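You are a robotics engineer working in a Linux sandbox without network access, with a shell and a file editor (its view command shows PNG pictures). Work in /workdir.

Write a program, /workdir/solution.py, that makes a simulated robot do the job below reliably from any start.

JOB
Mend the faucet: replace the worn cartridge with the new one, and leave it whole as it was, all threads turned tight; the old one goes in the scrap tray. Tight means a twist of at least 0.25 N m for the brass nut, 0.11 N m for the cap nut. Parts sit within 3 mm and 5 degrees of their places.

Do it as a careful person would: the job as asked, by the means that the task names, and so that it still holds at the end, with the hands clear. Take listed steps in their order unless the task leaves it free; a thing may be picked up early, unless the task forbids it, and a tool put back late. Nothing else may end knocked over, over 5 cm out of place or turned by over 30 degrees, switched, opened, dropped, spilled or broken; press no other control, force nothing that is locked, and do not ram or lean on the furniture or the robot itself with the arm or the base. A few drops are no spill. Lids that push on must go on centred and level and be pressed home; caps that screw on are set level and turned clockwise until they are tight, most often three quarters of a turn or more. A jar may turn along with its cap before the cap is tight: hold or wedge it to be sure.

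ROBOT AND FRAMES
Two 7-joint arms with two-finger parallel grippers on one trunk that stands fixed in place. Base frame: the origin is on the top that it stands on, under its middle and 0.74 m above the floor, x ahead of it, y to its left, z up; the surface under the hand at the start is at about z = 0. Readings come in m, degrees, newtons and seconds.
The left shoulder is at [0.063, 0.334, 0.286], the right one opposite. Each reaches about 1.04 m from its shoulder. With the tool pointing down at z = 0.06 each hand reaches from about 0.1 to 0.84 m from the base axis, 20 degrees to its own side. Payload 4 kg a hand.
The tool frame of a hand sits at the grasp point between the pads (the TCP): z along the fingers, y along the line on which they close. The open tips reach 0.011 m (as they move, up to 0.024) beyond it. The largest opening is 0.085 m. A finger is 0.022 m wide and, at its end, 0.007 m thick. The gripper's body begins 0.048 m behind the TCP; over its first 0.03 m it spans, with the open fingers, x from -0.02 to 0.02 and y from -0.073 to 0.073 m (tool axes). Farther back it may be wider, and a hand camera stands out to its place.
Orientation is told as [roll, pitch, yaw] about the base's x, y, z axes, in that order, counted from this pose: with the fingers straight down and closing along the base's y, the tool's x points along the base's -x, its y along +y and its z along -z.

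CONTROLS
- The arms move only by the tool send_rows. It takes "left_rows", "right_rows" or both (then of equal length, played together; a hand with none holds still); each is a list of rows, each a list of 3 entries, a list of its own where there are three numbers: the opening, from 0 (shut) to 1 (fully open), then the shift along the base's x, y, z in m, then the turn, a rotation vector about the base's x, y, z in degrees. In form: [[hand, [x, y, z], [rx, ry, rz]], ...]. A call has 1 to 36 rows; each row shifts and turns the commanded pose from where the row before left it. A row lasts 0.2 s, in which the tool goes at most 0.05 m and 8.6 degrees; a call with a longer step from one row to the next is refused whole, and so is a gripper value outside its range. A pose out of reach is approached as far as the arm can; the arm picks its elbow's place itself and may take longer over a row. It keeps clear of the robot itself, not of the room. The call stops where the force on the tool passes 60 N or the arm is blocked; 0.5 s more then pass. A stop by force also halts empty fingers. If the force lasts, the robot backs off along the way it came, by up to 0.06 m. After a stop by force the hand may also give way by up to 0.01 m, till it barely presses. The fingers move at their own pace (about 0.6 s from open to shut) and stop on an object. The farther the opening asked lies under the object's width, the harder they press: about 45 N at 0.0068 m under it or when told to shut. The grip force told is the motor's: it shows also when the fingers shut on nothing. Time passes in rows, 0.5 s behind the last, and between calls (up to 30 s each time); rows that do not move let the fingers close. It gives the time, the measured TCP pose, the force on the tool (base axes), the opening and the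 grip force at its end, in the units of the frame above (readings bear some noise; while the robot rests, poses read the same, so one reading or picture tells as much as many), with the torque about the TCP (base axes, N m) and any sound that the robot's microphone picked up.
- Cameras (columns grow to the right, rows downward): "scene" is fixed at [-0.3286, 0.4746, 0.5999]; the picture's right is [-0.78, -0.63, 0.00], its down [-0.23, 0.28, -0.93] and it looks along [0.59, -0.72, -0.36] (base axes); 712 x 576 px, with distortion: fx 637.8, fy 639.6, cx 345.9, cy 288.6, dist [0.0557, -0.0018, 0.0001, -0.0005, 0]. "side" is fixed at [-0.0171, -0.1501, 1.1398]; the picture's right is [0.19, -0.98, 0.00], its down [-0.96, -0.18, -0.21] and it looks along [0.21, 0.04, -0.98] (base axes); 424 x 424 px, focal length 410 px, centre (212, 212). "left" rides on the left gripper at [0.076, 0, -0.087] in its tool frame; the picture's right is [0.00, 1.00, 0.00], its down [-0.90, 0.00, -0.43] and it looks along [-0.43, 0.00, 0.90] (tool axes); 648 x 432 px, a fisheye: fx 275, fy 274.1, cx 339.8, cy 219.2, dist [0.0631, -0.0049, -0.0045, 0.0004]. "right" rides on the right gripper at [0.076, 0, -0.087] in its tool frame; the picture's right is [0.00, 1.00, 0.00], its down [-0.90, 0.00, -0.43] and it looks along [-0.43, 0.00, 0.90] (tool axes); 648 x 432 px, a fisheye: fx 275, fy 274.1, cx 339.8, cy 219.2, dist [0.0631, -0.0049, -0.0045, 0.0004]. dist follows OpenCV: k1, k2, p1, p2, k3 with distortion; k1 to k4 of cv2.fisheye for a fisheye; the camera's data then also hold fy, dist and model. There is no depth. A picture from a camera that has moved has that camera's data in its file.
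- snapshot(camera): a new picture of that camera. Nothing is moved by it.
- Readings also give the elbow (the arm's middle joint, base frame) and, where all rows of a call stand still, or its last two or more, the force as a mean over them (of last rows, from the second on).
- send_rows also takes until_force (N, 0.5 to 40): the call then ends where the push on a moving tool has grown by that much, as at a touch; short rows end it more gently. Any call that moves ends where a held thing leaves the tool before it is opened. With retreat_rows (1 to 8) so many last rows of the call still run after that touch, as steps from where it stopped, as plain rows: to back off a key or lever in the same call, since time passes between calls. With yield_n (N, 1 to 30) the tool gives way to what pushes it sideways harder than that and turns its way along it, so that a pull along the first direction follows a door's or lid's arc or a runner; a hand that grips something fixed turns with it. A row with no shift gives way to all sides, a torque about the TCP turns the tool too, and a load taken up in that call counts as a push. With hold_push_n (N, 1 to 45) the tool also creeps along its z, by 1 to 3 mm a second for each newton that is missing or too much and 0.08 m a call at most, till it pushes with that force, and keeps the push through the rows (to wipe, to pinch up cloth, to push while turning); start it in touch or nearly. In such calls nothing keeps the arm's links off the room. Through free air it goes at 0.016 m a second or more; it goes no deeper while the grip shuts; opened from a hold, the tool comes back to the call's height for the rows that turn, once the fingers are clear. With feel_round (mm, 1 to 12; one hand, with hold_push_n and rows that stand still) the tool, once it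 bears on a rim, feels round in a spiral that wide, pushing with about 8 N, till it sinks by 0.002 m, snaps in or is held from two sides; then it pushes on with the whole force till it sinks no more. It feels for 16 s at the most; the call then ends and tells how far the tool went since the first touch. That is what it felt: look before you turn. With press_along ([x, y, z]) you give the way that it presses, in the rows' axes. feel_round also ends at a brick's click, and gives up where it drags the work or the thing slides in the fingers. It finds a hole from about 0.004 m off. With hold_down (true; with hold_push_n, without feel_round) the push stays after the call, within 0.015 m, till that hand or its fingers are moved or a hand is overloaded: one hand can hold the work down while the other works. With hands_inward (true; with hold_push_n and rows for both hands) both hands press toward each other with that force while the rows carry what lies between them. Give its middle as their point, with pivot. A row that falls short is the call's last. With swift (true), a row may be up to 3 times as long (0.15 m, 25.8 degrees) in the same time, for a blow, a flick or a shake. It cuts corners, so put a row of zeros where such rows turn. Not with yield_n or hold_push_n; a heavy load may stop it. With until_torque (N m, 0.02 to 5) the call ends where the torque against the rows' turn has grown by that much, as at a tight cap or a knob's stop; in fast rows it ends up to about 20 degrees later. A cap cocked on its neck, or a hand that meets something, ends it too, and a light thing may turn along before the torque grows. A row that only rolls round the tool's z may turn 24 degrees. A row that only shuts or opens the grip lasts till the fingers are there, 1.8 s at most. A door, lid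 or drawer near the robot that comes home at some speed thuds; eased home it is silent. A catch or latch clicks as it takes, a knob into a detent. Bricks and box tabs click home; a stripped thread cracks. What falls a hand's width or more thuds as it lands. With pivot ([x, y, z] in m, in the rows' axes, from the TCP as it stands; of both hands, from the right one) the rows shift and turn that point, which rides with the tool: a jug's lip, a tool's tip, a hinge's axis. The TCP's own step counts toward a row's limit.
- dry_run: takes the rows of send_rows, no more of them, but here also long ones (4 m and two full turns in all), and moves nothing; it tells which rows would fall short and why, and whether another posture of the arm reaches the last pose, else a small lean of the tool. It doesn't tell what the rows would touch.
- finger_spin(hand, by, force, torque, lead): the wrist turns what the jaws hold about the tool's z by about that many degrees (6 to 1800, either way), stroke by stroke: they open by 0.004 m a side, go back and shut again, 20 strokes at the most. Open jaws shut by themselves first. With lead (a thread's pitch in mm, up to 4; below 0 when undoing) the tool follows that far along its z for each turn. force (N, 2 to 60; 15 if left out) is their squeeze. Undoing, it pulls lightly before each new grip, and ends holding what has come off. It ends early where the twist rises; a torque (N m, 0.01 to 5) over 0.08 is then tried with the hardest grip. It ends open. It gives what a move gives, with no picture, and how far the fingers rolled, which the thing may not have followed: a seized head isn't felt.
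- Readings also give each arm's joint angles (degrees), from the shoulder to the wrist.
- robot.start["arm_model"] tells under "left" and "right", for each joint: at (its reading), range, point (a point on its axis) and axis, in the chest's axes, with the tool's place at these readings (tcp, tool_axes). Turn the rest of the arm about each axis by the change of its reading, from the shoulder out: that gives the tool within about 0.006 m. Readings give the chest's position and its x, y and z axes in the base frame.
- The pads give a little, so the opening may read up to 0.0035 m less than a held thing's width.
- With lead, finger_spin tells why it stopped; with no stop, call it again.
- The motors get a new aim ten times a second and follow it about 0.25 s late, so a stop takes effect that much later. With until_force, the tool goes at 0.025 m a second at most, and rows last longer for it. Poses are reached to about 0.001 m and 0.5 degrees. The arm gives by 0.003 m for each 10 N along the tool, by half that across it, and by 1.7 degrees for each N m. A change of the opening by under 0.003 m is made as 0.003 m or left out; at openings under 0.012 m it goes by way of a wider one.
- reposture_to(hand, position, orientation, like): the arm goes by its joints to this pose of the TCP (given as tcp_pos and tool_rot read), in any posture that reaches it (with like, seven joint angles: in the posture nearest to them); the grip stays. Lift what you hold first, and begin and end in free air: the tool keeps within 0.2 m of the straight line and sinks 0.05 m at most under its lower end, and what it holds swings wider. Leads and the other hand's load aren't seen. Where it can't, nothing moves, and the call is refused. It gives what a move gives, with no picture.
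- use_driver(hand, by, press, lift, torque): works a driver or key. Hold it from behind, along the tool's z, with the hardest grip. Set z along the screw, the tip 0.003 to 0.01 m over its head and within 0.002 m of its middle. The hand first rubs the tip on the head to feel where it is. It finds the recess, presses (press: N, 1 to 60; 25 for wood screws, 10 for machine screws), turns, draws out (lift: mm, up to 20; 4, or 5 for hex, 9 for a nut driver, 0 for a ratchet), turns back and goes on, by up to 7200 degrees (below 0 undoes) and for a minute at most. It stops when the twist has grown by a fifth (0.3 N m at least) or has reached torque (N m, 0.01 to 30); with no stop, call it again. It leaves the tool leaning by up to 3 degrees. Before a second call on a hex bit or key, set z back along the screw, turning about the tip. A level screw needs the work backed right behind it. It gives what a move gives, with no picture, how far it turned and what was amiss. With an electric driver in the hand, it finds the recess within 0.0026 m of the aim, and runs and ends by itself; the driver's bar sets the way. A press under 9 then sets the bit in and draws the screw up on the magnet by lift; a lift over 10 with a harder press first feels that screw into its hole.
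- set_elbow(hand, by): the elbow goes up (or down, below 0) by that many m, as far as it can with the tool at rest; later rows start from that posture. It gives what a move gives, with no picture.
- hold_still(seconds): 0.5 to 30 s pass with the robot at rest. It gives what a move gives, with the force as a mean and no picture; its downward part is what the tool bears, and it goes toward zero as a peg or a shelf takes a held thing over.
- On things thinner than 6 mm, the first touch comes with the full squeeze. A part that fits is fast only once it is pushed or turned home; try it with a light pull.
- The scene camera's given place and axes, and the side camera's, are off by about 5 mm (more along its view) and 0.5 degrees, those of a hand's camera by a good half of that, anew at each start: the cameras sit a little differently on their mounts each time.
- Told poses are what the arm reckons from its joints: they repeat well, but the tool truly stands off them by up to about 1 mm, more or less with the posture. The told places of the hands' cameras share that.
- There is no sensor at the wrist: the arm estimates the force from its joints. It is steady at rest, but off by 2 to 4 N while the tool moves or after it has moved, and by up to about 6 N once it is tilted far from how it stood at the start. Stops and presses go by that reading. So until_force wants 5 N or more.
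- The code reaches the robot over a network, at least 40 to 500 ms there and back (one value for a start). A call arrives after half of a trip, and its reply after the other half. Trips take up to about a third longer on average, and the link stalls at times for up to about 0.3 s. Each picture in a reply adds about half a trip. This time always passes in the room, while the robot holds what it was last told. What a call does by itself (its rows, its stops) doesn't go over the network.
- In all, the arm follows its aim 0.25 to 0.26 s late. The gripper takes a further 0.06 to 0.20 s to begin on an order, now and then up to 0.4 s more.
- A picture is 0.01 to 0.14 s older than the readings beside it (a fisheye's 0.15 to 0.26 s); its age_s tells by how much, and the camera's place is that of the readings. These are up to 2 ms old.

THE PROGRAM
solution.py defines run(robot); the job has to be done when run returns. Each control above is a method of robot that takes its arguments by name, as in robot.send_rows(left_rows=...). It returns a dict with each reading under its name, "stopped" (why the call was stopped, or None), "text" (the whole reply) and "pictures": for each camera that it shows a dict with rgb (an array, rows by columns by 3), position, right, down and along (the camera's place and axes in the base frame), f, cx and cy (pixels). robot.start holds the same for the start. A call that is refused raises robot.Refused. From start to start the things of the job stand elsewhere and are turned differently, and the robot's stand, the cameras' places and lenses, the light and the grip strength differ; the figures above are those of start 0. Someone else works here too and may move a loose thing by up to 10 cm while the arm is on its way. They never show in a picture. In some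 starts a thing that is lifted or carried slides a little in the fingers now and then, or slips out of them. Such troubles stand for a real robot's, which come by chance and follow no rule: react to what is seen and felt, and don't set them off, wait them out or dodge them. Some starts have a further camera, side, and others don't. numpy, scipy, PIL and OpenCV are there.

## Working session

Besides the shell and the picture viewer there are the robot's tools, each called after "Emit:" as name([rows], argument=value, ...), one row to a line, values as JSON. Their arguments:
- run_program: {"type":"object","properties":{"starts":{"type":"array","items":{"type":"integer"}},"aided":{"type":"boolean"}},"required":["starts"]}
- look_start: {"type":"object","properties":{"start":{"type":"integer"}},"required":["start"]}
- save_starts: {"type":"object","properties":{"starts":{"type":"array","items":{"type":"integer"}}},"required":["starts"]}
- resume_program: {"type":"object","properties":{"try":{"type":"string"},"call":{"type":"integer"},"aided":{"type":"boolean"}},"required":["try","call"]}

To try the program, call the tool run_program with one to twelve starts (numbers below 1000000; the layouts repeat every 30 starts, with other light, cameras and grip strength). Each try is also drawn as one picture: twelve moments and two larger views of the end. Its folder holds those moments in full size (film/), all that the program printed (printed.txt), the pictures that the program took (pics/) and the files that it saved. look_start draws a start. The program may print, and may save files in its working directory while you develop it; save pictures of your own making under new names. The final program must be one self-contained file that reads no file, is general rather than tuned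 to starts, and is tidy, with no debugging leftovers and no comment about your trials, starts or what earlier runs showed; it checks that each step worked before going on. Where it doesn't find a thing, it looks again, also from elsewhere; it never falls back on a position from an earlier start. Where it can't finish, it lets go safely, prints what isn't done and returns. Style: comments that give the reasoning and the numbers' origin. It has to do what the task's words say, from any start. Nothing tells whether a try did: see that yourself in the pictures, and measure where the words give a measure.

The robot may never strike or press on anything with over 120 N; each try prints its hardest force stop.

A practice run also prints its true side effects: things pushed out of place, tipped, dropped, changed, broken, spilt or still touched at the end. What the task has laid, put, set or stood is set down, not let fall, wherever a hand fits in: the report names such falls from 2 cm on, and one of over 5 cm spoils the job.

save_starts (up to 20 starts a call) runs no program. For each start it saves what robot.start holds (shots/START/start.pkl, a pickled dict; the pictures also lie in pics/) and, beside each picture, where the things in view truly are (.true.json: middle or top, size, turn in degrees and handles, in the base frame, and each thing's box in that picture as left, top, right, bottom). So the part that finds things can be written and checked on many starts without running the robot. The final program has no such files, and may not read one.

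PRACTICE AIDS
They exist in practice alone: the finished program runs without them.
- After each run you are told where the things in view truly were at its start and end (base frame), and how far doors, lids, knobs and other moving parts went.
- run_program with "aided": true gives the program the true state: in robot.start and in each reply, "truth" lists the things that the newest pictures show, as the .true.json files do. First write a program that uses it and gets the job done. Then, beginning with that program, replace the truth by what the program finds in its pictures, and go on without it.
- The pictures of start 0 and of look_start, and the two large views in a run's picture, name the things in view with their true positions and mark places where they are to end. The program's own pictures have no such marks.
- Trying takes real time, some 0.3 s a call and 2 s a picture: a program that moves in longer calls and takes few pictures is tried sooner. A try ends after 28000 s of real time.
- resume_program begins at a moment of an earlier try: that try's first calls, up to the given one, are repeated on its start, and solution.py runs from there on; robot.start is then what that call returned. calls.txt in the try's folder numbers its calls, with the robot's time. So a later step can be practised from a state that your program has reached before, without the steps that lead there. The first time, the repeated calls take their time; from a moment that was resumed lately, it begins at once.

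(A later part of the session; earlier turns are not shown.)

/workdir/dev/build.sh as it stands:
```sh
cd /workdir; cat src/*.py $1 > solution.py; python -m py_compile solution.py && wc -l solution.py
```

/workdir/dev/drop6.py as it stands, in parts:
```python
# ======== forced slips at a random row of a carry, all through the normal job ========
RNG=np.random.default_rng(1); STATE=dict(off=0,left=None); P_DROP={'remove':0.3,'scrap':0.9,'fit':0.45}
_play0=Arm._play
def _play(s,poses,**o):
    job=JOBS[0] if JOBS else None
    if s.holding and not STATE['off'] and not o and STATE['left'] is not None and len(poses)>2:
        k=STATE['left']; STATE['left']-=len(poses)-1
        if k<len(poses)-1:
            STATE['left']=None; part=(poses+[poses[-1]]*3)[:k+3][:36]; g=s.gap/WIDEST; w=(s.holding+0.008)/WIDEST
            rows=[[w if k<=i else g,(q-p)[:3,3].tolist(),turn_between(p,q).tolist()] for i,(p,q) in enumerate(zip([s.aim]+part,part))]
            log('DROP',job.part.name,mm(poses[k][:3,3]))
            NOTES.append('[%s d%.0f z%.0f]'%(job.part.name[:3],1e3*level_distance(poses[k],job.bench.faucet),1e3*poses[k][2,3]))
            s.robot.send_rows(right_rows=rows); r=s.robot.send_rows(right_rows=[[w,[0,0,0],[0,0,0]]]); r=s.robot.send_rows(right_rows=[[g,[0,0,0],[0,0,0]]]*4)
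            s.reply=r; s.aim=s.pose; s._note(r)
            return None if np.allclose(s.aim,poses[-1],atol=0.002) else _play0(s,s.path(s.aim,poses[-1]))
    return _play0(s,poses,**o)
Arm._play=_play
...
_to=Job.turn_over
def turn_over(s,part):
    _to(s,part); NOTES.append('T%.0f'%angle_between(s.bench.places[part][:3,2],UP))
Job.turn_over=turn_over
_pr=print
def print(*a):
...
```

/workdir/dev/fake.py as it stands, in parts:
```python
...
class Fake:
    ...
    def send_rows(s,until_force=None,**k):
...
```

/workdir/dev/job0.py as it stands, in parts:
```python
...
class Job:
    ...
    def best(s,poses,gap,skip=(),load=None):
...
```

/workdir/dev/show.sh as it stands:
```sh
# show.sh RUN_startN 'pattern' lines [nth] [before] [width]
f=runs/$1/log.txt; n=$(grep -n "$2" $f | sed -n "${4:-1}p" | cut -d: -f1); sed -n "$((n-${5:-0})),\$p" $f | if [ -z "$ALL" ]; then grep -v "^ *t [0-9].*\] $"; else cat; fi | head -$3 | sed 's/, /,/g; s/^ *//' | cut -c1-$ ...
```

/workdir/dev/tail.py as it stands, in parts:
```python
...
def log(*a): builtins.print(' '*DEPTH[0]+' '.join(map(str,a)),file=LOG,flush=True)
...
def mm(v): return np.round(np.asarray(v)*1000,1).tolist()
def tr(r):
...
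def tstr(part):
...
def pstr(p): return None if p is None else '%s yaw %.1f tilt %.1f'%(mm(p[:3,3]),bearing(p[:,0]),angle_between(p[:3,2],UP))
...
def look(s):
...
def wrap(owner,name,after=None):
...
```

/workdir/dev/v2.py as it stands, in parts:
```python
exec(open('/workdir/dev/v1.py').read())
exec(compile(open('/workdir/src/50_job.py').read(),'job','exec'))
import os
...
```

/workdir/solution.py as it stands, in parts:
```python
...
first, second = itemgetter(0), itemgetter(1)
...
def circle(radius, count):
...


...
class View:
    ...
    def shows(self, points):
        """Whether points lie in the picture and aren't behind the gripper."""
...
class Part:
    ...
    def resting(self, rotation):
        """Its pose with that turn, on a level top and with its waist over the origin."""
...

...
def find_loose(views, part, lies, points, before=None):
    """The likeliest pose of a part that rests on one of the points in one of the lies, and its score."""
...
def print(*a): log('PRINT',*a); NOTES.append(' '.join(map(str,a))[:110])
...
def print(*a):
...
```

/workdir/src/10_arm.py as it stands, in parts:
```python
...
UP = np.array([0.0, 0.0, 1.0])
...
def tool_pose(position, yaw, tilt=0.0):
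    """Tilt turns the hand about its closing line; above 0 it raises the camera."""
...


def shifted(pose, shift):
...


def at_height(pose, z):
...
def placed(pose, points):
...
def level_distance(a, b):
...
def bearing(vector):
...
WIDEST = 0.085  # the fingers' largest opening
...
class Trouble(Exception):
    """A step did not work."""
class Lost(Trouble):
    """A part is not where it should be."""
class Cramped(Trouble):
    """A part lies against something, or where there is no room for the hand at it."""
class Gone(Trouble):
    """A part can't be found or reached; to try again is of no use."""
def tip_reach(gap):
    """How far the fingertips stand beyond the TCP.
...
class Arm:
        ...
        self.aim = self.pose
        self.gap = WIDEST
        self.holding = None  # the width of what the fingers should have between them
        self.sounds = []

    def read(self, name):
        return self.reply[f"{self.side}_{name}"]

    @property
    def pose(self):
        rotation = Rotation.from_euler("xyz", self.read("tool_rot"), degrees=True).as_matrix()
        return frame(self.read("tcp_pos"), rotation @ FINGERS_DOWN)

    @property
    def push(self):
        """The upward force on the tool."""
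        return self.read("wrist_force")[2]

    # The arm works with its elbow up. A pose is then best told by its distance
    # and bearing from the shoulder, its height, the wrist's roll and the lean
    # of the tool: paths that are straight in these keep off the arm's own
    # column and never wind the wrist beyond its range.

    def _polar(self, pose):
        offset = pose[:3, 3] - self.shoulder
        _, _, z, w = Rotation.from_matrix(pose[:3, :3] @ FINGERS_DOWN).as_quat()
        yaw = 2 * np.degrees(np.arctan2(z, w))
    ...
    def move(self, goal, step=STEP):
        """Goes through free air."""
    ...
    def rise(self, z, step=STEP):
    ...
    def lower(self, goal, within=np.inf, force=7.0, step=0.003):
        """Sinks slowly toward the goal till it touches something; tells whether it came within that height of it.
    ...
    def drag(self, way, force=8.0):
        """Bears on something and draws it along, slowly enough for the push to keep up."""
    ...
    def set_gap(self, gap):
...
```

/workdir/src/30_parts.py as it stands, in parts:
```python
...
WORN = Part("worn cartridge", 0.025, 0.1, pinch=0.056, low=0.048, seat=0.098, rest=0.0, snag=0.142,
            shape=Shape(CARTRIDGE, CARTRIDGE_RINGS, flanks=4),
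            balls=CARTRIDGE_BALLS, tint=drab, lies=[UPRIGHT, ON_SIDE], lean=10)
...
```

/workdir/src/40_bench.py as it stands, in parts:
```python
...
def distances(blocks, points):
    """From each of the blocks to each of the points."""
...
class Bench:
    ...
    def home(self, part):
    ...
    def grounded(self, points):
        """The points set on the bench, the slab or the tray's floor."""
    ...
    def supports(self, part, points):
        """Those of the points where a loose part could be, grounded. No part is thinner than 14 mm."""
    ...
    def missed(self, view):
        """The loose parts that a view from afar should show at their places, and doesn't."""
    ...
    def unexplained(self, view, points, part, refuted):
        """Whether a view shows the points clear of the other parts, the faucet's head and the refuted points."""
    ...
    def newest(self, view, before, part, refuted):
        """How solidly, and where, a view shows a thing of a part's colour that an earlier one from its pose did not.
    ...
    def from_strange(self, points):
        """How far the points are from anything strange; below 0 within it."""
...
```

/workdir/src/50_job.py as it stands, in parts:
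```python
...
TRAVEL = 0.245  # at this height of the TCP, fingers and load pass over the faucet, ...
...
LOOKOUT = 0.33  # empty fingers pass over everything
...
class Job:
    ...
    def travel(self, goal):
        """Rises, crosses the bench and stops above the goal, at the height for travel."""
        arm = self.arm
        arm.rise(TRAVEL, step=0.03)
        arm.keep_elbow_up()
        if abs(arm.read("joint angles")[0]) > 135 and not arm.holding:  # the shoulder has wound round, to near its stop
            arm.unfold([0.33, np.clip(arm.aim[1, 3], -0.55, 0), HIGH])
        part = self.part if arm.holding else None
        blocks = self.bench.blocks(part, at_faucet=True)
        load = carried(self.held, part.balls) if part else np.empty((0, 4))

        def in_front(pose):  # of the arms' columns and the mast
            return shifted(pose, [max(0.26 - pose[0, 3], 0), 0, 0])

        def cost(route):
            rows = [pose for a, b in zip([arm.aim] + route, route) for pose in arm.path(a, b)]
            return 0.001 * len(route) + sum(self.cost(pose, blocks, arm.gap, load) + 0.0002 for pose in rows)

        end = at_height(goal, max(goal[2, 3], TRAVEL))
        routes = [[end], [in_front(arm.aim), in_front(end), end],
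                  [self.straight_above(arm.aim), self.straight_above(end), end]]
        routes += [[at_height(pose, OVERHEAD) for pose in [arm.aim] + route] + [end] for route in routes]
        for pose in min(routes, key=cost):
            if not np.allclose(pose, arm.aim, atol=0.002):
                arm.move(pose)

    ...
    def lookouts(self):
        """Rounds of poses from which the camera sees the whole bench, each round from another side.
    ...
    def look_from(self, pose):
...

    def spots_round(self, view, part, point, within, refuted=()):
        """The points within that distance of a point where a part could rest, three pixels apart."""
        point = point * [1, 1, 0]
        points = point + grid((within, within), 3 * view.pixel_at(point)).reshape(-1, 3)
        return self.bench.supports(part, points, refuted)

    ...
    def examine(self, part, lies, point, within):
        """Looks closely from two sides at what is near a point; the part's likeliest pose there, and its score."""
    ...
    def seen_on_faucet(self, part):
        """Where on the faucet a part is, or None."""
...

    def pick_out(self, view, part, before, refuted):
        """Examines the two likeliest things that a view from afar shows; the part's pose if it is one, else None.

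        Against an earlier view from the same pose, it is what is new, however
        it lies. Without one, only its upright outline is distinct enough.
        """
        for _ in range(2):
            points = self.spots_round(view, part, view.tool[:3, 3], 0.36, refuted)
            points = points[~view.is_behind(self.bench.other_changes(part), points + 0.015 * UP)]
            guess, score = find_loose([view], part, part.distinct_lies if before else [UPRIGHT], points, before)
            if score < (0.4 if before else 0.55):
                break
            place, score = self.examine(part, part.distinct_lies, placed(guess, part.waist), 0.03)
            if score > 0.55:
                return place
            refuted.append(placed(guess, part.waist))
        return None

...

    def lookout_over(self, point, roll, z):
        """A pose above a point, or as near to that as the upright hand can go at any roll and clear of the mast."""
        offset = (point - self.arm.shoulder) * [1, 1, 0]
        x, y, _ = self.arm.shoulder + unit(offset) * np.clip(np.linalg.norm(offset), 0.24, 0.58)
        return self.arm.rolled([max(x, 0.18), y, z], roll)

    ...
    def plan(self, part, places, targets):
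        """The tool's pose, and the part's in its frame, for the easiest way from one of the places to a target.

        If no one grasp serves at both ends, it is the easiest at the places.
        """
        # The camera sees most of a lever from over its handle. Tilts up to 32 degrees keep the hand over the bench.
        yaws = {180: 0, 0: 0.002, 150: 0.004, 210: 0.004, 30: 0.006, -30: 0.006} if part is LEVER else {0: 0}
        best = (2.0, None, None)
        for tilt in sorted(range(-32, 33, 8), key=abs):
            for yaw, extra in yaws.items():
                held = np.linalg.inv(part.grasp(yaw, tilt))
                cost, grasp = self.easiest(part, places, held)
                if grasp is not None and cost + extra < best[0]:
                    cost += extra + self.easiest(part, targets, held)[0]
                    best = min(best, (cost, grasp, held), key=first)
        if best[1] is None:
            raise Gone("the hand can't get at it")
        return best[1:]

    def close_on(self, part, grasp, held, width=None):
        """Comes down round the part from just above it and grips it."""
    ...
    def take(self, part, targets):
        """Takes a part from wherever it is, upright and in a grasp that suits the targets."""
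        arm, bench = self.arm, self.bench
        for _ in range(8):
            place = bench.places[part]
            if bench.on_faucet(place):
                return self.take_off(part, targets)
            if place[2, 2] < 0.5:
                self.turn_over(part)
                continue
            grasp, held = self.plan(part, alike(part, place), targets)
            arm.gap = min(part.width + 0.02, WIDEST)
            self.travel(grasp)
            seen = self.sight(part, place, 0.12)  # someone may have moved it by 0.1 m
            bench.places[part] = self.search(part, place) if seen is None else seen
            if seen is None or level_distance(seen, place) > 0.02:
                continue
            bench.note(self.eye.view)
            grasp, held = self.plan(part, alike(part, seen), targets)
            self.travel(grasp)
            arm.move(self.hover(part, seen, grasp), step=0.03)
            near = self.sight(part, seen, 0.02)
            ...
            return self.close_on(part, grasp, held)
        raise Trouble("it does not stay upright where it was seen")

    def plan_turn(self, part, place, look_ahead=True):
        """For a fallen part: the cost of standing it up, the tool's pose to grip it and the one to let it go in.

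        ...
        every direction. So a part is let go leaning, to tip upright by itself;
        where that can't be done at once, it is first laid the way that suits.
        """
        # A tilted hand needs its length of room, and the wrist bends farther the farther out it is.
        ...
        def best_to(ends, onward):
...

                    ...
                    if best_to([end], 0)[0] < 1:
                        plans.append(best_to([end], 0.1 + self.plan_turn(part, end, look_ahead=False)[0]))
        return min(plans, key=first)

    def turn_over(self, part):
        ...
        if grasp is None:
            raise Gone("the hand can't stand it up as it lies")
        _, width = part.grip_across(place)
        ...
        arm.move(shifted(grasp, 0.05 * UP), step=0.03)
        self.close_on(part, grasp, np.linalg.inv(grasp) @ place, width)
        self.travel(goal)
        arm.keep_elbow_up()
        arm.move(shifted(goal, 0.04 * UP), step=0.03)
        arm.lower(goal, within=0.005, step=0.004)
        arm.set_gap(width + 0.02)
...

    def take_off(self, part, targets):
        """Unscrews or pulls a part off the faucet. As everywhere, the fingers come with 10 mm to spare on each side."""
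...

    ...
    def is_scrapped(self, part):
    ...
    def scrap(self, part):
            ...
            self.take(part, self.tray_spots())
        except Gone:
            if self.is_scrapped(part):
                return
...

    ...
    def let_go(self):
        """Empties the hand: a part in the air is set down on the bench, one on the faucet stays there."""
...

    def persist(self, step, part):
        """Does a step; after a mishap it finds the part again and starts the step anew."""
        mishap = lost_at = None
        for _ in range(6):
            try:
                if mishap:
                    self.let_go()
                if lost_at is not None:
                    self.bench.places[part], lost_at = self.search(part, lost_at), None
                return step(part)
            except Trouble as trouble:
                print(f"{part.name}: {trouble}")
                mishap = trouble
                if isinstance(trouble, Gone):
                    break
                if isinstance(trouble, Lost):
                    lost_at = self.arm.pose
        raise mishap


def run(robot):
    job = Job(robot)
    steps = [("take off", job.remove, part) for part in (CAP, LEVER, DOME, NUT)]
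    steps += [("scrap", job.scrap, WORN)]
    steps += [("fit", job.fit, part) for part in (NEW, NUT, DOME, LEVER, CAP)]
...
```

```bash
cd /workdir && python - <<'EOF'
def sub(path, old, new):
    s=open(path).read(); assert s.count(old)==1,(path,old[:60],s.count(old)); open(path,'w').write(s.replace(old,new))
def between(path,a,b,new):
    s=open(path).read(); i,j=s.index(a),s.index(b); assert i<j; open(path,'w').write(s[:i]+new+s[j:])
A,B,J='src/10_arm.py','src/40_bench.py','src/50_job.py'

sub(J,'''        if abs(arm.read("joint angles")[0]) > 135 and not arm.holding:  # the shoulder has wound round, to near its stop
            arm.unfold''','''        if arm.is_wound_up and not arm.holding:
            arm.unfold''')
sub(A,'''    # The arm works with its elbow up.''','''    @property
    def is_wound_up(self):
        """Whether the shoulder has come near its stop, or the upper arm has turned over and will take it there."""
        return (np.abs(self.read("joint angles"))[[0, 2]] > (135, 90)).any()

    # The arm works with its elbow up.''')
sub(J,'''    def spots_round(self, view, part, point, within, refuted=()):''','''    def spots_round(self, view, part, point, within):''')
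sub(J,'''self.bench.supports(part, points, refuted)''','''self.bench.supports(part, points)''')

between(J,'    def pick_out(','    def lookout_over(','''    def likeliest(self, view, before, part, refuted):
        """Where a view from afar most likely shows a part, or None, and how solidly new the thing there is.

        Against an earlier view from the same pose, it is what is new, however
        it lies. Without one, only its upright outline is distinct enough.
        """
        if before:
            newness, point = self.bench.newest(view, before, part, refuted)
            return point if newness > 0.3 else None, newness  # shadows and moved edges have less
        points = self.spots_round(view, part, view.tool[:3, 3], 0.36)
        points = points[self.bench.unexplained(view, points + 0.015 * UP, part, refuted)]
        guess, score = find_loose([view], part, [UPRIGHT], points)
        return placed(guess, part.waist) if score > 0.55 else None, 0.0

    def pick_out(self, view, before, part, refuted):
        """Examines the two likeliest things in a view; the part's pose if it is one of them, else None.

        What turns out not to have its outline is added to the refuted, as (newness, point).
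        """
        for _ in range(2):
            point, newness = self.likeliest(view, before, part, [point for _, point in refuted])
            if point is None:
                break
            place, score = self.examine(part, part.distinct_lies, point, 0.05)
            if score > 0.55:
                return place
            refuted.append((newness, point))
        return None

    def search(self, part, last):
        """Looks for a part that is not where it should be, first near where it last was, then all over the bench."""
        bench = self.bench
        refuted = {each: [] for each in bench.places}
        self.arm.set_gap(WIDEST)
        fell_near_faucet = level_distance(last, bench.faucet) < 0.05
        place = self.seen_on_faucet(part) if fell_near_faucet else None
        if place is not None:
            return place
        again = sorted(self.first_views, key=lambda view: level_distance(view.tool, last) - view.shows(last[:3, 3]))
        others = [self.lookout_over(last[:3, 3], roll, LOOKOUT) for roll in (0, 90)] + sum(self.lookouts()[1:], [])
        for lookout, before in [(view.tool, view) for view in again] + [(pose, None) for pose in others]:
            self.travel(lookout)
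            view = self.look_from(lookout)
            # A falling part can knock another away and come to lie in its place, so the others are tracked first.
            for each in [other for other in bench.missed(view) if other is not part] + [part]:
                place = self.pick_out(view, before, each, refuted[each])
                if place is not None:
                    bench.places[each] = place
            if place is not None:
                return place
        newness, point = max(refuted[part], key=first, default=(0.0, None))
        if newness > 0.6:
            bench.places[part] = shifted(part.resting(ON_SIDE), bench.grounded(point))
            raise Cramped("it seems to lean on something")
        if fell_near_faucet:  # chrome on chrome is hard to see; the grip will tell
            return shifted(bench.home(part), part.rest * UP)
        raise Gone("it is nowhere to be seen")

''')

sub(J,'''            raise Gone("the hand can't get at it")''','''            raise Cramped("the hand can't get at it")''')
sub(J,'''        for _ in range(8):
            place = bench.places[part]''','''        for _ in range(12):
            place = bench.places[part]''')
sub(J,'''        raise Trouble("it does not stay upright where it was seen")''','''        raise Gone("it does not stay upright where it was seen")''')
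sub(J,'''        where that can't be done at once, it is first laid the way that suits.
''','''        where that can't be done at once, it is first laid the way that suits,
        or at least in the open.
''')
sub(J,'''                        plans.append(best_to([end], 0.1 + self.plan_turn(part, end, look_ahead=False)[0]))''',
'''                        onward = self.plan_turn(part, end, look_ahead=False)[0]
                        plans.append(best_to([end], 0.1 + min(onward, 0.6)))''')
sub(J,'''            raise Gone("the hand can't stand it up as it lies")''','''            raise Cramped("the hand can't stand it up as it lies")''')
sub(J,'''        self.close_on(part, grasp, np.linalg.inv(grasp) @ place, width)
        self.travel(goal)''','''        try:
            self.close_on(part, grasp, np.linalg.inv(grasp) @ place, width)
        except Lost as lost:
            raise Cramped(lost) from None
        self.travel(goal)''')
sub(J,'''    def take_off(self, part, targets):''','''    def draw_out(self, part):
        """Sets the fingertips on a part that the fingers can't get round and drags it into the open."""
        arm, bench = self.arm, self.bench
        point = bench.grounded(placed(bench.places[part], part.waist))
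        way = bench.way_out(part, point, arm.shoulder)
        arm.gap = 0.014  # a round part is caught between the two tips, and can't roll away under them
        low = point + (0.008 + tip_reach(arm.gap)) * UP  # no part is as flat as that
        blocks, poses = bench.blocks(part), [tool_pose(low + 0.025 * UP, bearing(way) + side) for side in (-90, 90)]
        cost, pose = min(((max(self.cost(shifted(pose, k * way), blocks, arm.gap) for k in (0, 1)), pose)
                          for pose in poses), key=first)
        if cost >= 1:
            raise Gone("the hand can't get at it")
        self.travel(pose)
        arm.move(shifted(pose, 0.08 * UP), step=0.03)
        if not arm.lower(at_height(pose, low[2]), within=0.003, step=0.005):
            arm.drag(way)
        arm.rise(TRAVEL, step=0.02)

    def take_off(self, part, targets):''')
sub(J,'''        except Gone:
            if self.is_scrapped(part):''','''        except Cramped:
            if self.is_scrapped(part):''')
between(J,'    def persist(','def run(robot)','''    def persist(self, step, part):
        """Does a step; after a mishap it finds the part again and starts the step anew."""
        mishap = lost_at = None
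        for _ in range(8):
            try:
                if mishap:
                    self.let_go()
                if isinstance(mishap, Cramped):
                    self.draw_out(part)
                    lost_at = self.arm.pose
                if lost_at is not None:
                    self.bench.places[part], lost_at = self.search(part, lost_at), None
                return step(part)
            except Trouble as trouble:
                print(f"{part.name}: {trouble}")
                mishap = trouble
                if isinstance(trouble, Gone):
                    break
                if isinstance(trouble, Lost):
                    lost_at = self.arm.pose
        raise mishap


''')
s=open(B).read()
s+='''
    def way_out(self, part, point, shoulder):
        """The shift of 0.04 m with the most room along it, on the point's level and toward where the arm works best."""
        ways = circle(0.04, 16)
        points = (point + np.linspace(0.25, 1, 4)[:, None, None] * ways).reshape(-1, 3)
        higher = [each for each in self.blocks(part) if each[-1] > point[2]]
        room = np.minimum(distances(higher, points).min(0), self.from_strange(points))
        room -= self.grounded(points)[:, 2] != point[2]
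        room -= 0.2 * np.abs(np.linalg.norm((points - shoulder)[:, :2], axis=1) - 0.45)
        return ways[room.reshape(4, -1).sum(0).argmax()]
'''
open(B,'w').write(s)
EOF
sh dev/build.sh; python dev/unused.py; awk 'length>120' solution.py
```

```text
1853 solution.py
unused run 1839
local bright_blue green
```

```bash
cd /workdir && python - <<'EOF'
s=open('dev/drop6.py').read()
old=s[s.index("            s.robot.send_rows(right_rows=rows); r="):s.index("    return _play0(s,poses,**o)")]
new='''            s.robot.send_rows(right_rows=rows); r=s.robot.send_rows(right_rows=[[w,[0,0,0],[0,0,0]]]*3)
            s.reply=r; s.aim=s.pose; s.gap=w*WIDEST; s.holding=None; tr(r); STATE['cramp']=RNG.random()<P_CRAMP
            raise Lost("it slipped out of the fingers")
'''
s=s.replace(old,new).replace("P_DROP={","P_CRAMP=0.5; P_DROP={")
s=s.replace('''def turn_over(s,part):
''','''def turn_over(s,part):
    if STATE.get('cramp') and not (part is WORN and s.is_scrapped(part)):
        STATE['cramp']=False; raise Cramped('forced')
''')
s=s.replace("_pr=print","""_do=Job.draw_out
def draw_out(s,part):
    log('DRAW_OUT',part.name,pstr(s.bench.places[part]),tstr(part)); DEPTH[0]+=1
    try: _do(s,part)
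    finally: DEPTH[0]-=1
    s.eye.look(); log('DRAWN',tstr(part)); NOTES.append('D')
Job.draw_out=draw_out
wrap(Arm,'drag')
wrap(Bench,'newest',lambda r,b,v,bf,p,ref:(p.name,'%.2f'%r[0],mm(r[1]),tstr(p)))
wrap(Bench,'missed',lambda r,*a:([p.name for p in r],))
wrap(Bench,'way_out',lambda r,*a:(mm(r),))
_pr=print""")
open('dev/drop7.py','w').write(s)
EOF
sh dev/build.sh "dev/tail.py dev/drop7.py"; cp -r src bak/src_029
```

```text
1994 solution.py
```

Emit:
run_program(starts=[2,4,6,9], aided=true)

```text
start 2: the program ran to its end; ended at 674 s after 299 calls; force stops 0; side effects: none; picture: runs/029_start2/film.png
truly, at the start (base frame, m): new cartridge middle [0.457, -0.095, 0.05], turned 6.0 degrees; trim dome middle [0.325, -0.1, 0.145], turned -90.0 degrees; faucet lever middle [0.325, -0.062, 0.176], turned -90.0 degrees; cap nut middle [0.325, -0.1, 0.197], turned -90.0 degrees; scrap top [0.357, -0.332, 0.004], turned -91.0 degrees; scrap tray middle [0.357, -0.332, 0.016], turned -91.0 degrees
truly, at the end (base frame, m): new cartridge middle [0.325, -0.1, 0.148], turned 21.0 degrees; brass nut middle [0.325, -0.1, 0.139], turned -59.0 degrees; trim dome middle [0.732, -0.651, 0.016], turned -167.0 degrees; faucet lever middle [0.5, -0.214, 0.013], turned -104.0 degrees; cap nut middle [0.36, -0.48, 0.008], turned -74.0 degrees; worn cartridge middle [0.358, -0.328, 0.054], turned -135.0 degrees; scrap top [0.357, -0.332, 0.004], turned -91.0 degrees; scrap tray middle [0.357, -0.332, 0.016], turned -91.0 degrees; leaflet middle [0.635, 0.055, 0.133], turned -79.0 degrees
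t=674 wall=2094 [dom d113 z245] | / | dome: it is nowhere to be seen | FAILED dome | [bra d381 z245] | / | >180(180)z9 | T90 | T0 | dome: the hand can't get at it | dome: the hand can't get at it | FAILED dome

start 4: the program ran to its end; ended at 1546 s after 775 calls; force stops 0; side effects: mf worn was dropped, not set down; picture: runs/029_start4/film.png
truly, at the start (base frame, m): new cartridge middle [0.225, -0.363, 0.05], turned 159.0 degrees; trim dome middle [0.175, -0.2, 0.145], turned -90.0 degrees; faucet lever middle [0.175, -0.162, 0.176], turned -90.0 degrees; cap nut middle [0.175, -0.2, 0.197], turned -90.0 degrees; scrap top [0.341, -0.416, 0.004], turned -116.0 degrees; leaflet middle [0.44, -0.025, 0.133], turned -105.0 degrees; supply hose carton middle [0.55, -0.47, 0.038], turned -85.0 degrees; scrap tray middle [0.341, -0.416, 0.016], turned -116.0 degrees
truly, at the end (base frame, m): new cartridge middle [0.225, -0.363, 0.05], turned 159.0 degrees; brass nut middle [0.22, -0.622, 0.009], turned -133.0 degrees; trim dome middle [0.352, -0.26, 0.016], turned 134.0 degrees; faucet lever middle [0.337, -0.565, 0.01], turned 165.0 degrees; cap nut middle [0.231, 0.09, 0.008], turned -13.0 degrees; worn cartridge middle [0.377, -0.709, 0.017], turned 147.0 degrees; scrap top [0.34, -0.418, 0.004], turned -117.0 degrees; leaflet middle [0.44, -0.025, 0.133], turned -105.0 degrees; scrap tray middle [0.34, -0.418, 0.016], turned -117.0 degrees
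t=1545 wall=4500 [dom d93 z360] | / | >0(0)z9 | [wor d271 z322] | / | worn cartridge: it seems to lean on something | D | worn cartridge: it seems to lean on something | D | worn cartridge: it seems to lean on something | D | CRASH RuntimeError('wall guard')

start 6: the program ran to its end; ended at 997 s after 447 calls; force stops 0; side effects: none; picture: runs/029_start6/film.png
truly, at the start (base frame, m): new cartridge middle [0.139, -0.232, 0.05], turned -20.0 degrees; trim dome middle [0.225, -0.1, 0.145], turned -90.0 degrees; faucet lever middle [0.225, -0.062, 0.176], turned -90.0 degrees; cap nut middle [0.225, -0.1, 0.197], turned -90.0 degrees; scrap top [0.251, -0.292, 0.004], turned -109.0 degrees; leaflet middle [0.5, 0.184, 0.133], turned -98.0 degrees
truly, at the end (base frame, m): new cartridge middle [0.225, -0.1, 0.148], turned -21.0 degrees; trim dome middle [0.225, -0.1, 0.145], turned 12.0 degrees; faucet lever middle [0.225, -0.062, 0.176], turned -90.0 degrees; cap nut middle [0.225, -0.1, 0.197], turned -128.0 degrees; worn cartridge middle [0.251, -0.288, 0.054], turned -137.0 degrees; scrap top [0.251, -0.292, 0.004], turned -109.0 degrees; scrap tray middle [0.251, -0.292, 0.016], turned -109.0 degrees; leaflet middle [0.5, 0.184, 0.133], turned -98.0 degrees
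t=997 wall=3222 [dom d274 z107] | / | >180(180)z23 | T90 | T0 | [cap d99 z245] | / | >180(180)z9 | cap nut: forced | D | >180(180)z9 | T90 | T0

start 9: the program ran to its end; ended at 513 s after 240 calls; force stops 0; side effects: mf worn was dropped, not set down; picture: runs/029_start9/film.png
truly, at the start (base frame, m): new cartridge middle [0.261, -0.366, 0.05], turned 79.0 degrees; trim dome middle [0.275, -0.25, 0.145], turned -90.0 degrees; faucet lever middle [0.275, -0.212, 0.176], turned -90.0 degrees; cap nut middle [0.275, -0.25, 0.197], turned -90.0 degrees; scrap top [0.316, -0.524, 0.004], turned -87.0 degrees; leaflet middle [0.544, -0.034, 0.133], turned -86.0 degrees; scrap tray middle [0.316, -0.524, 0.016], turned -87.0 degrees
truly, at the end (base frame, m): new cartridge middle [0.275, -0.25, 0.148], turned 109.0 degrees; brass nut middle [0.438, 0.14, 0.024], turned -114.0 degrees; trim dome middle [0.24, 0.05, 0.016], turned -44.0 degrees; faucet lever middle [0.384, 0.012, 0.01], turned 7.0 degrees; cap nut middle [0.42, -0.39, 0.008], turned -61.0 degrees; worn cartridge middle [0.314, -0.525, 0.054], turned -168.0 degrees; scrap top [0.316, -0.524, 0.004], turned -87.0 degrees; scrap tray middle [0.316, -0.524, 0.016], turned -87.0 degrees; leaflet middle [0.546, -0.035, 0.133], turned -86.0 degrees
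t=513 wall=1513 / | >180(11)z13 | [bra d363 z245] | / | brass nut: it is nowhere to be seen | FAILED brass nut | [wor d269 z219] | / | >0(0)z26 | brass nut: the hand can't get at it | brass nut: the hand can't get at it | FAILED brass nut
```

```bash
cd /workdir; sh dev/show.sh 029_start9 'DROP brass' 70 1 0 210
```

```text
DROP brass nut [299.0,112.7,245.0]
PRINT brass nut: it slipped out of the fingers
LET_GO
SEARCH brass nut
SHOT 16
missed ['new cartridge'] (0.1s)
newest new cartridge 0.00 [-100.0,-880.0,15.0] TRUE [0.261,-0.366] yaw 79.0 tilt 0 z [0.0,0.1] (0.2s)
newest brass nut 0.20 [445.0,150.0,15.0] TRUE [0.438,0.14] yaw -114.0 tilt 122 z [-0.009,0.058] (0.1s)
SHOT 17
missed [] (0.1s)
newest brass nut 0.21 [450.0,165.0,15.0] TRUE [0.438,0.14] yaw -114.0 tilt 122 z [-0.009,0.058] (0.2s)
SHOT 18
missed [] (0.1s)
newest brass nut 0.00 [-100.0,-880.0,15.0] TRUE [0.438,0.14] yaw -114.0 tilt 122 z [-0.009,0.058] (0.2s)
SHOT 19
missed [] (0.1s)
newest brass nut 0.00 [-100.0,-880.0,15.0] TRUE [0.438,0.14] yaw -114.0 tilt 122 z [-0.009,0.058] (0.2s)
SHOT 20
missed [] (0.1s)
newest brass nut 0.33 [455.0,185.0,15.0] TRUE [0.438,0.14] yaw -114.0 tilt 122 z [-0.009,0.058] (0.2s)
EXAMINE brass nut
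SHOT 21
SHOT 22
find_loose brass nut [440.7,139.3,18.0] yaw -180.0 tilt 180.0 share 0.41 TRUE [0.438,0.14] yaw -114.0 tilt 122 z [-0.009,0.058] views 2 lies 3 pts 559 (0.9s)
newest brass nut 0.16 [430.0,125.0,15.0] TRUE [0.438,0.14] yaw -114.0 tilt 122 z [-0.009,0.058] (0.2s)
SHOT 23
missed [] (0.1s)
newest brass nut 0.00 [-100.0,-880.0,15.0] TRUE [0.438,0.14] yaw -114.0 tilt 122 z [-0.009,0.058] (0.2s)
SHOT 24
missed [] (0.2s)
newest brass nut 0.28 [430.0,125.0,15.0] TRUE [0.438,0.14] yaw -114.0 tilt 122 z [-0.009,0.058] (0.2s)
SHOT 25
missed [] (0.1s)
newest brass nut 0.00 [-100.0,-880.0,15.0] TRUE [0.438,0.14] yaw -114.0 tilt 122 z [-0.009,0.058] (0.2s)
SHOT 26
missed [] (0.1s)
newest brass nut 0.00 [-100.0,-880.0,15.0] TRUE [0.438,0.14] yaw -114.0 tilt 122 z [-0.009,0.058] (0.2s)
SHOT 27
missed ['new cartridge'] (0.1s)
find_loose new cartridge None share 0.00 TRUE [0.261,-0.366] yaw 79.0 tilt 0 z [0.0,0.1] views 1 lies 1 pts 18213 (0.4s)
find_loose brass nut [120.4,405.1,0.0] yaw -0.0 tilt 0.0 share 0.15 TRUE [0.438,0.14] yaw -114.0 tilt 122 z [-0.009,0.058] views 1 lies 1 pts 18051 (0.3s)
SHOT 28
missed ['new cartridge'] (0.1s)
find_loose new cartridge None share 0.00 TRUE [0.261,-0.366] yaw 79.0 tilt 0 z [0.0,0.1] views 1 lies 1 pts 18214 (0.2s)
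find_loose brass nut [344.0,414.8,0.0] yaw -0.0 tilt 0.0 share 0.31 TRUE [0.438,0.14] yaw -114.0 tilt 122 z [-0.009,0.058] views 1 lies 1 pts 18036 (0.2s)
SHOT 29
missed [] (0.1s)
find_loose brass nut None share 0.00 TRUE [0.438,0.14] yaw -114.0 tilt 122 z [-0.009,0.058] views 1 lies 1 pts 21454 (0.3s)
SHOT 30
missed [] (0.1s)
find_loose brass nut [240.8,-410.5,0.0] yaw 0.0 tilt 0.0 share 0.12 TRUE [0.438,0.14] yaw -114.0 tilt 122 z [-0.009,0.058] views 1 lies 1 pts 19211 (0.3s)
SHOT 31
missed ['new cartridge'] (0.1s)
find_loose new cartridge None share 0.00 TRUE [0.261,-0.366] yaw 79.0 tilt 0 z [0.0,0.1] views 1 lies 1 pts 19485 (0.2s)
find_loose brass nut [348.9,407.1,0.0] yaw 0.0 tilt 0.0 share 0.24 TRUE [0.438,0.14] yaw -114.0 tilt 122 z [-0.009,0.058] views 1 lies 1 pts 19296 (0.2s)
SHOT 32
missed [] (0.1s)
find_loose brass nut [432.2,150.3,0.0] yaw 0.0 tilt 0.0 share 0.33 TRUE [0.438,0.14] yaw -114.0 tilt 122 z [-0.009,0.058] views 1 lies 1 pts 15689 (0.3s)
SHOT 33
missed [] (0.1s)
find_loose brass nut [233.1,-401.5,0.0] yaw -0.0 tilt 0.0 share 0.11 TRUE [0.438,0.14] yaw -114.0 tilt 122 z [-0.009,0.058] views 1 lies 1 pts 15434 (0.2s)
SHOT 34
missed ['lever'] (0.1s)
find_loose lever [353.4,-567.7,4.0] yaw 77.3 tilt 0.0 share 0.33 TRUE [0.384,0.012] yaw 7.0 tilt 11 z [-0.014,0.033] views 1 lies 1 pts 18654 (7.9s)
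find_loose brass nut [214.0,-323.6,0.0] yaw -0.0 tilt 0.0 share 0.27 TRUE [0.438,0.14] yaw -114.0 tilt 122 z [-0.009,0.058] views 1 lies 1 pts 18654 (0.3s)
PRINT brass nut: it is nowhere to be seen
FAILED brass nut TRUE [0.438,0.14] yaw -114.0 tilt 122 z [-0.009,0.058]
LET_GO
SCRAP worn cartridge
TAKE worn cartridge
```

```bash
cd /workdir && sh dev/show.sh 029_start4 'DROP worn' 90 1 0 200
```

```text
DROP worn cartridge [342.1,-412.0,321.7]
PRINT worn cartridge: it slipped out of the fingers
LET_GO
SEARCH worn cartridge
SHOT 18
missed [] (0.1s)
newest worn cartridge 0.99 [450.0,-615.0,15.0] TRUE [0.447,-0.623] yaw 147.0 tilt 90 z [-0.007,0.042] (0.2s)
EXAMINE worn cartridge
SHOT 19
SHOT 20
find_loose worn cartridge [473.4,-578.7,17.2] yaw 57.8 tilt 90.0 share 0.40 TRUE [0.447,-0.623] yaw 147.0 tilt 90 z [-0.007,0.042] views 2 lies 2 pts 500 (1.0s)
newest worn cartridge 0.80 [470.0,-575.0,15.0] TRUE [0.447,-0.623] yaw 147.0 tilt 90 z [-0.007,0.042] (0.1s)
EXAMINE worn cartridge
SHOT 21
SHOT 22
find_loose worn cartridge [473.9,-580.4,17.2] yaw 57.0 tilt 90.0 share 0.39 TRUE [0.447,-0.623] yaw 147.0 tilt 90 z [-0.007,0.042] views 2 lies 2 pts 395 (1.1s)
SHOT 23
missed ['dome'] (0.1s)
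newest dome 0.92 [455.0,-610.0,15.0] TRUE [0.352,-0.26] yaw 134.0 tilt 0 z [0.0,0.032] (0.3s)
EXAMINE dome
SHOT 24
SHOT 25
find_loose dome [463.6,-588.1,0.0] yaw -0.0 tilt 0.0 share 0.30 TRUE [0.352,-0.26] yaw 134.0 tilt 0 z [0.0,0.032] views 2 lies 2 pts 486 (0.6s)
newest dome 0.58 [325.0,-255.0,15.0] TRUE [0.352,-0.26] yaw 134.0 tilt 0 z [0.0,0.032] (0.2s)
EXAMINE dome
SHOT 26
SHOT 27
find_loose dome [351.4,-259.7,0.0] yaw 0.0 tilt 0.0 share 0.77 TRUE [0.352,-0.26] yaw 134.0 tilt 0 z [0.0,0.032] views 2 lies 2 pts 529 (0.4s)
newest worn cartridge 0.64 [340.0,-520.0,15.0] TRUE [0.447,-0.623] yaw 147.0 tilt 90 z [-0.007,0.042] (0.1s)
EXAMINE worn cartridge
SHOT 28
SHOT 29
find_loose worn cartridge [338.1,-487.2,21.2] yaw -125.0 tilt 90.0 share 0.27 TRUE [0.447,-0.623] yaw 147.0 tilt 90 z [-0.007,0.042] views 2 lies 2 pts 1182 (2.2s)
newest worn cartridge 0.55 [430.0,-660.0,15.0] TRUE [0.447,-0.623] yaw 147.0 tilt 90 z [-0.007,0.042] (0.2s)
EXAMINE worn cartridge
SHOT 30
SHOT 31
find_loose worn cartridge [439.4,-630.3,17.2] yaw -120.2 tilt 90.0 share 0.30 TRUE [0.447,-0.623] yaw 147.0 tilt 90 z [-0.007,0.042] views 2 lies 2 pts 529 (0.8s)
SHOT 32
missed [] (0.1s)
newest worn cartridge 0.68 [310.0,-225.0,15.0] TRUE [0.447,-0.623] yaw 147.0 tilt 90 z [-0.007,0.042] (0.2s)
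EXAMINE worn cartridge
SHOT 33
SHOT 34
find_loose worn cartridge [349.4,-266.0,0.0] yaw -0.0 tilt 0.0 share 0.36 TRUE [0.447,-0.623] yaw 147.0 tilt 90 z [-0.007,0.042] views 2 lies 2 pts 465 (1.6s)
newest worn cartridge 0.19 [305.0,-265.0,15.0] TRUE [0.447,-0.623] yaw 147.0 tilt 90 z [-0.007,0.042] (0.2s)
SHOT 35
missed [] (0.1s)
newest worn cartridge 0.39 [355.0,-215.0,15.0] TRUE [0.447,-0.623] yaw 147.0 tilt 90 z [-0.007,0.042] (0.2s)
EXAMINE worn cartridge
SHOT 36
SHOT 37
find_loose worn cartridge [323.9,-194.8,17.2] yaw -88.8 tilt 90.0 share 0.23 TRUE [0.447,-0.623] yaw 147.0 tilt 90 z [-0.007,0.042] views 2 lies 2 pts 376 (1.1s)
newest worn cartridge 0.32 [305.0,-270.0,15.0] TRUE [0.447,-0.623] yaw 147.0 tilt 90 z [-0.007,0.042] (0.2s)
EXAMINE worn cartridge
SHOT 38
SHOT 39
find_loose worn cartridge [347.7,-266.4,0.0] yaw -0.0 tilt 0.0 share 0.38 TRUE [0.447,-0.623] yaw 147.0 tilt 90 z [-0.007,0.042] views 2 lies 2 pts 600 (0.9s)
SHOT 40
missed [] (0.1s)
newest worn cartridge 0.43 [420.0,-550.0,15.0] TRUE [0.447,-0.623] yaw 147.0 tilt 90 z [-0.007,0.042] (0.2s)
EXAMINE worn cartridge
SHOT 41
SHOT 42
find_loose worn cartridge [475.2,-581.7,17.2] yaw 56.6 tilt 90.0 share 0.43 TRUE [0.447,-0.623] yaw 147.0 tilt 90 z [-0.007,0.042] views 2 lies 2 pts 578 (0.6s)
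newest worn cartridge 0.23 [405.0,-605.0,15.0] TRUE [0.447,-0.623] yaw 147.0 tilt 90 z [-0.007,0.042] (0.1s)
SHOT 43
missed ['lever'] (0.1s)
newest lever 1.00 [310.0,-535.0,15.0] TRUE [0.337,-0.565] yaw 165.0 tilt 11 z [-0.014,0.033] (0.2s)
EXAMINE lever
SHOT 44
SHOT 45
find_loose lever [299.3,-554.6,3.8] yaw -14.2 tilt 11.0 share 0.71 TRUE [0.337,-0.565] yaw 165.0 tilt 11 z [-0.014,0.033] views 2 lies 5 pts 2601 (9.2s)
newest worn cartridge 0.30 [295.0,-495.0,15.0] TRUE [0.447,-0.623] yaw 147.0 tilt 90 z [-0.007,0.042] (0.1s)
EXAMINE worn cartridge
SHOT 46
SHOT 47
find_loose worn cartridge [327.4,-482.3,21.2] yaw -123.7 tilt 90.0 share 0.19 TRUE [0.447,-0.623] yaw 147.0 tilt 90 z [-0.007,0.042] views 2 lies 2 pts 1510 (1.4s)
newest worn cartridge 0.20 [410.0,-595.0,15.0] TRUE [0.447,-0.623] yaw 147.0 tilt 90 z [-0.007,0.042] (0.1s)
SHOT 48
missed [] (0.1s)
newest worn cartridge 0.00 [-100.0,-880.0,15.0] TRUE [0.447,-0.623] yaw 147.0 tilt 90 z [-0.007,0.042] (0.2s)
SHOT 49
missed [] (0.1s)
newest worn cartridge 0.51 [-50.0,-530.0,15.0] TRUE [0.447,-0.623] yaw 147.0 tilt 90 z [-0.007,0.042] (0.2s)
EXAMINE worn cartridge
SHOT 50
SHOT 51
find_loose worn cartridge None share 0.00 TRUE [0.447,-0.623] yaw 147.0 tilt 90 z [-0.007,0.042] views 2 lies 2 pts 961 (0.1s)
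newest worn cartridge 0.38 [410.0,-595.0,15.0] TRUE [0.447,-0.623] yaw 147.0 tilt 90 z [-0.007,0.042] (0.1s)
```

```bash
cd /workdir && cat dev/pick.py; python dev/pick.py tmp/a.png 029_start4:19 029_start4:20 029_start9:21 029_start9:16; grep -n "DRAW\|way_out\|DRAG" runs/029_start4/log.txt runs/029_start6/log.txt | cut -c1-220; sh dev/show.sh 029_start2 'DROP dome' 14 1 0 200
```

```text
# pick.py out run:shot run:shot ... -> montage of logged shots
import sys,pickle,cv2,numpy as np
ims=[];C={}
for a in sys.argv[2:]:
    d,k=a.split(':'); S=C.setdefault(d,None) or pickle.load(open(f'/workdir/runs/{d}/shots.pkl','rb')); C[d]=S
    im=cv2.imdecode(S[int(k)]['pic']['rgb'],1)[...,::-1].copy(); cv2.putText(im,a,(5,18),0,0.6,(0,255,255),2); ims.append(im)
ims+=[ims[0]*0]*(len(ims)%2)
cv2.imwrite(sys.argv[1],np.vstack([np.hstack(ims[k:k+2]) for k in range(0,len(ims),2)]))
runs/029_start4/log.txt:471:DRAW_OUT worn cartridge [472.0, -615.0, 17.2] yaw 0.0 tilt 90.0 TRUE [0.447, -0.623] yaw 147.0 tilt 90 z [-0.007, 0.042]
runs/029_start4/log.txt:472: way_out [-37.0, -15.3, 0.0] (0.0s)
runs/029_start4/log.txt:479: DRAG
runs/029_start4/log.txt:483:DRAWN TRUE [0.418, -0.644] yaw 147.0 tilt 90 z [-0.007, 0.042]
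runs/029_start4/log.txt:745:DRAW_OUT worn cartridge [452.0, -625.0, 17.2] yaw 0.0 tilt 90.0 TRUE [0.418, -0.644] yaw 147.0 tilt 90 z [-0.007, 0.042]
runs/029_start4/log.txt:746: way_out [-28.3, -28.3, 0.0] (0.0s)
runs/029_start4/log.txt:753: DRAG
runs/029_start4/log.txt:757:DRAWN TRUE [0.391, -0.672] yaw 147.0 tilt 90 z [-0.007, 0.041]
runs/029_start4/log.txt:1022:DRAW_OUT worn cartridge [427.0, -650.0, 17.2] yaw 0.0 tilt 90.0 TRUE [0.391, -0.672] yaw 147.0 tilt 90 z [-0.007, 0.041]
runs/029_start4/log.txt:1023: way_out [-15.3, -37.0, 0.0] (0.0s)
runs/029_start4/log.txt:1030: DRAG
runs/029_start4/log.txt:1034:DRAWN TRUE [0.377, -0.709] yaw 147.0 tilt 90 z [-0.007, 0.041]
runs/029_start6/log.txt:473:DRAW_OUT cap nut [345.8, -109.8, 14.8] yaw -180.0 tilt 180.0 TRUE [0.346, -0.109] yaw -37.0 tilt 180 z [0.0, 0.015]
runs/029_start6/log.txt:474: way_out [40.0, 0.0, 0.0] (0.0s)
runs/029_start6/log.txt:480: DRAG
runs/029_start6/log.txt:484:DRAWN TRUE [0.384, -0.108] yaw -37.0 tilt 180 z [0.0, 0.015]
DROP dome [399.5,-185.0,245.1]
PRINT dome: it slipped out of the fingers
LET_GO
SEARCH dome
SHOT 13
missed [] (0.1s)
newest dome 0.22 [460.0,-225.0,15.0] TRUE [0.732,-0.651] yaw -167.0 tilt 180 z [0.0,0.032] (0.2s)
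SHOT 14
missed [] (0.1s)
newest dome 0.27 [465.0,-205.0,15.0] TRUE [0.732,-0.651] yaw -167.0 tilt 180 z [0.0,0.032] (0.2s)
SHOT 15
missed [] (0.1s)
newest dome 0.17 [460.0,-230.0,15.0] TRUE [0.732,-0.651] yaw -167.0 tilt 180 z [0.0,0.032] (0.2s)
SHOT 16
```

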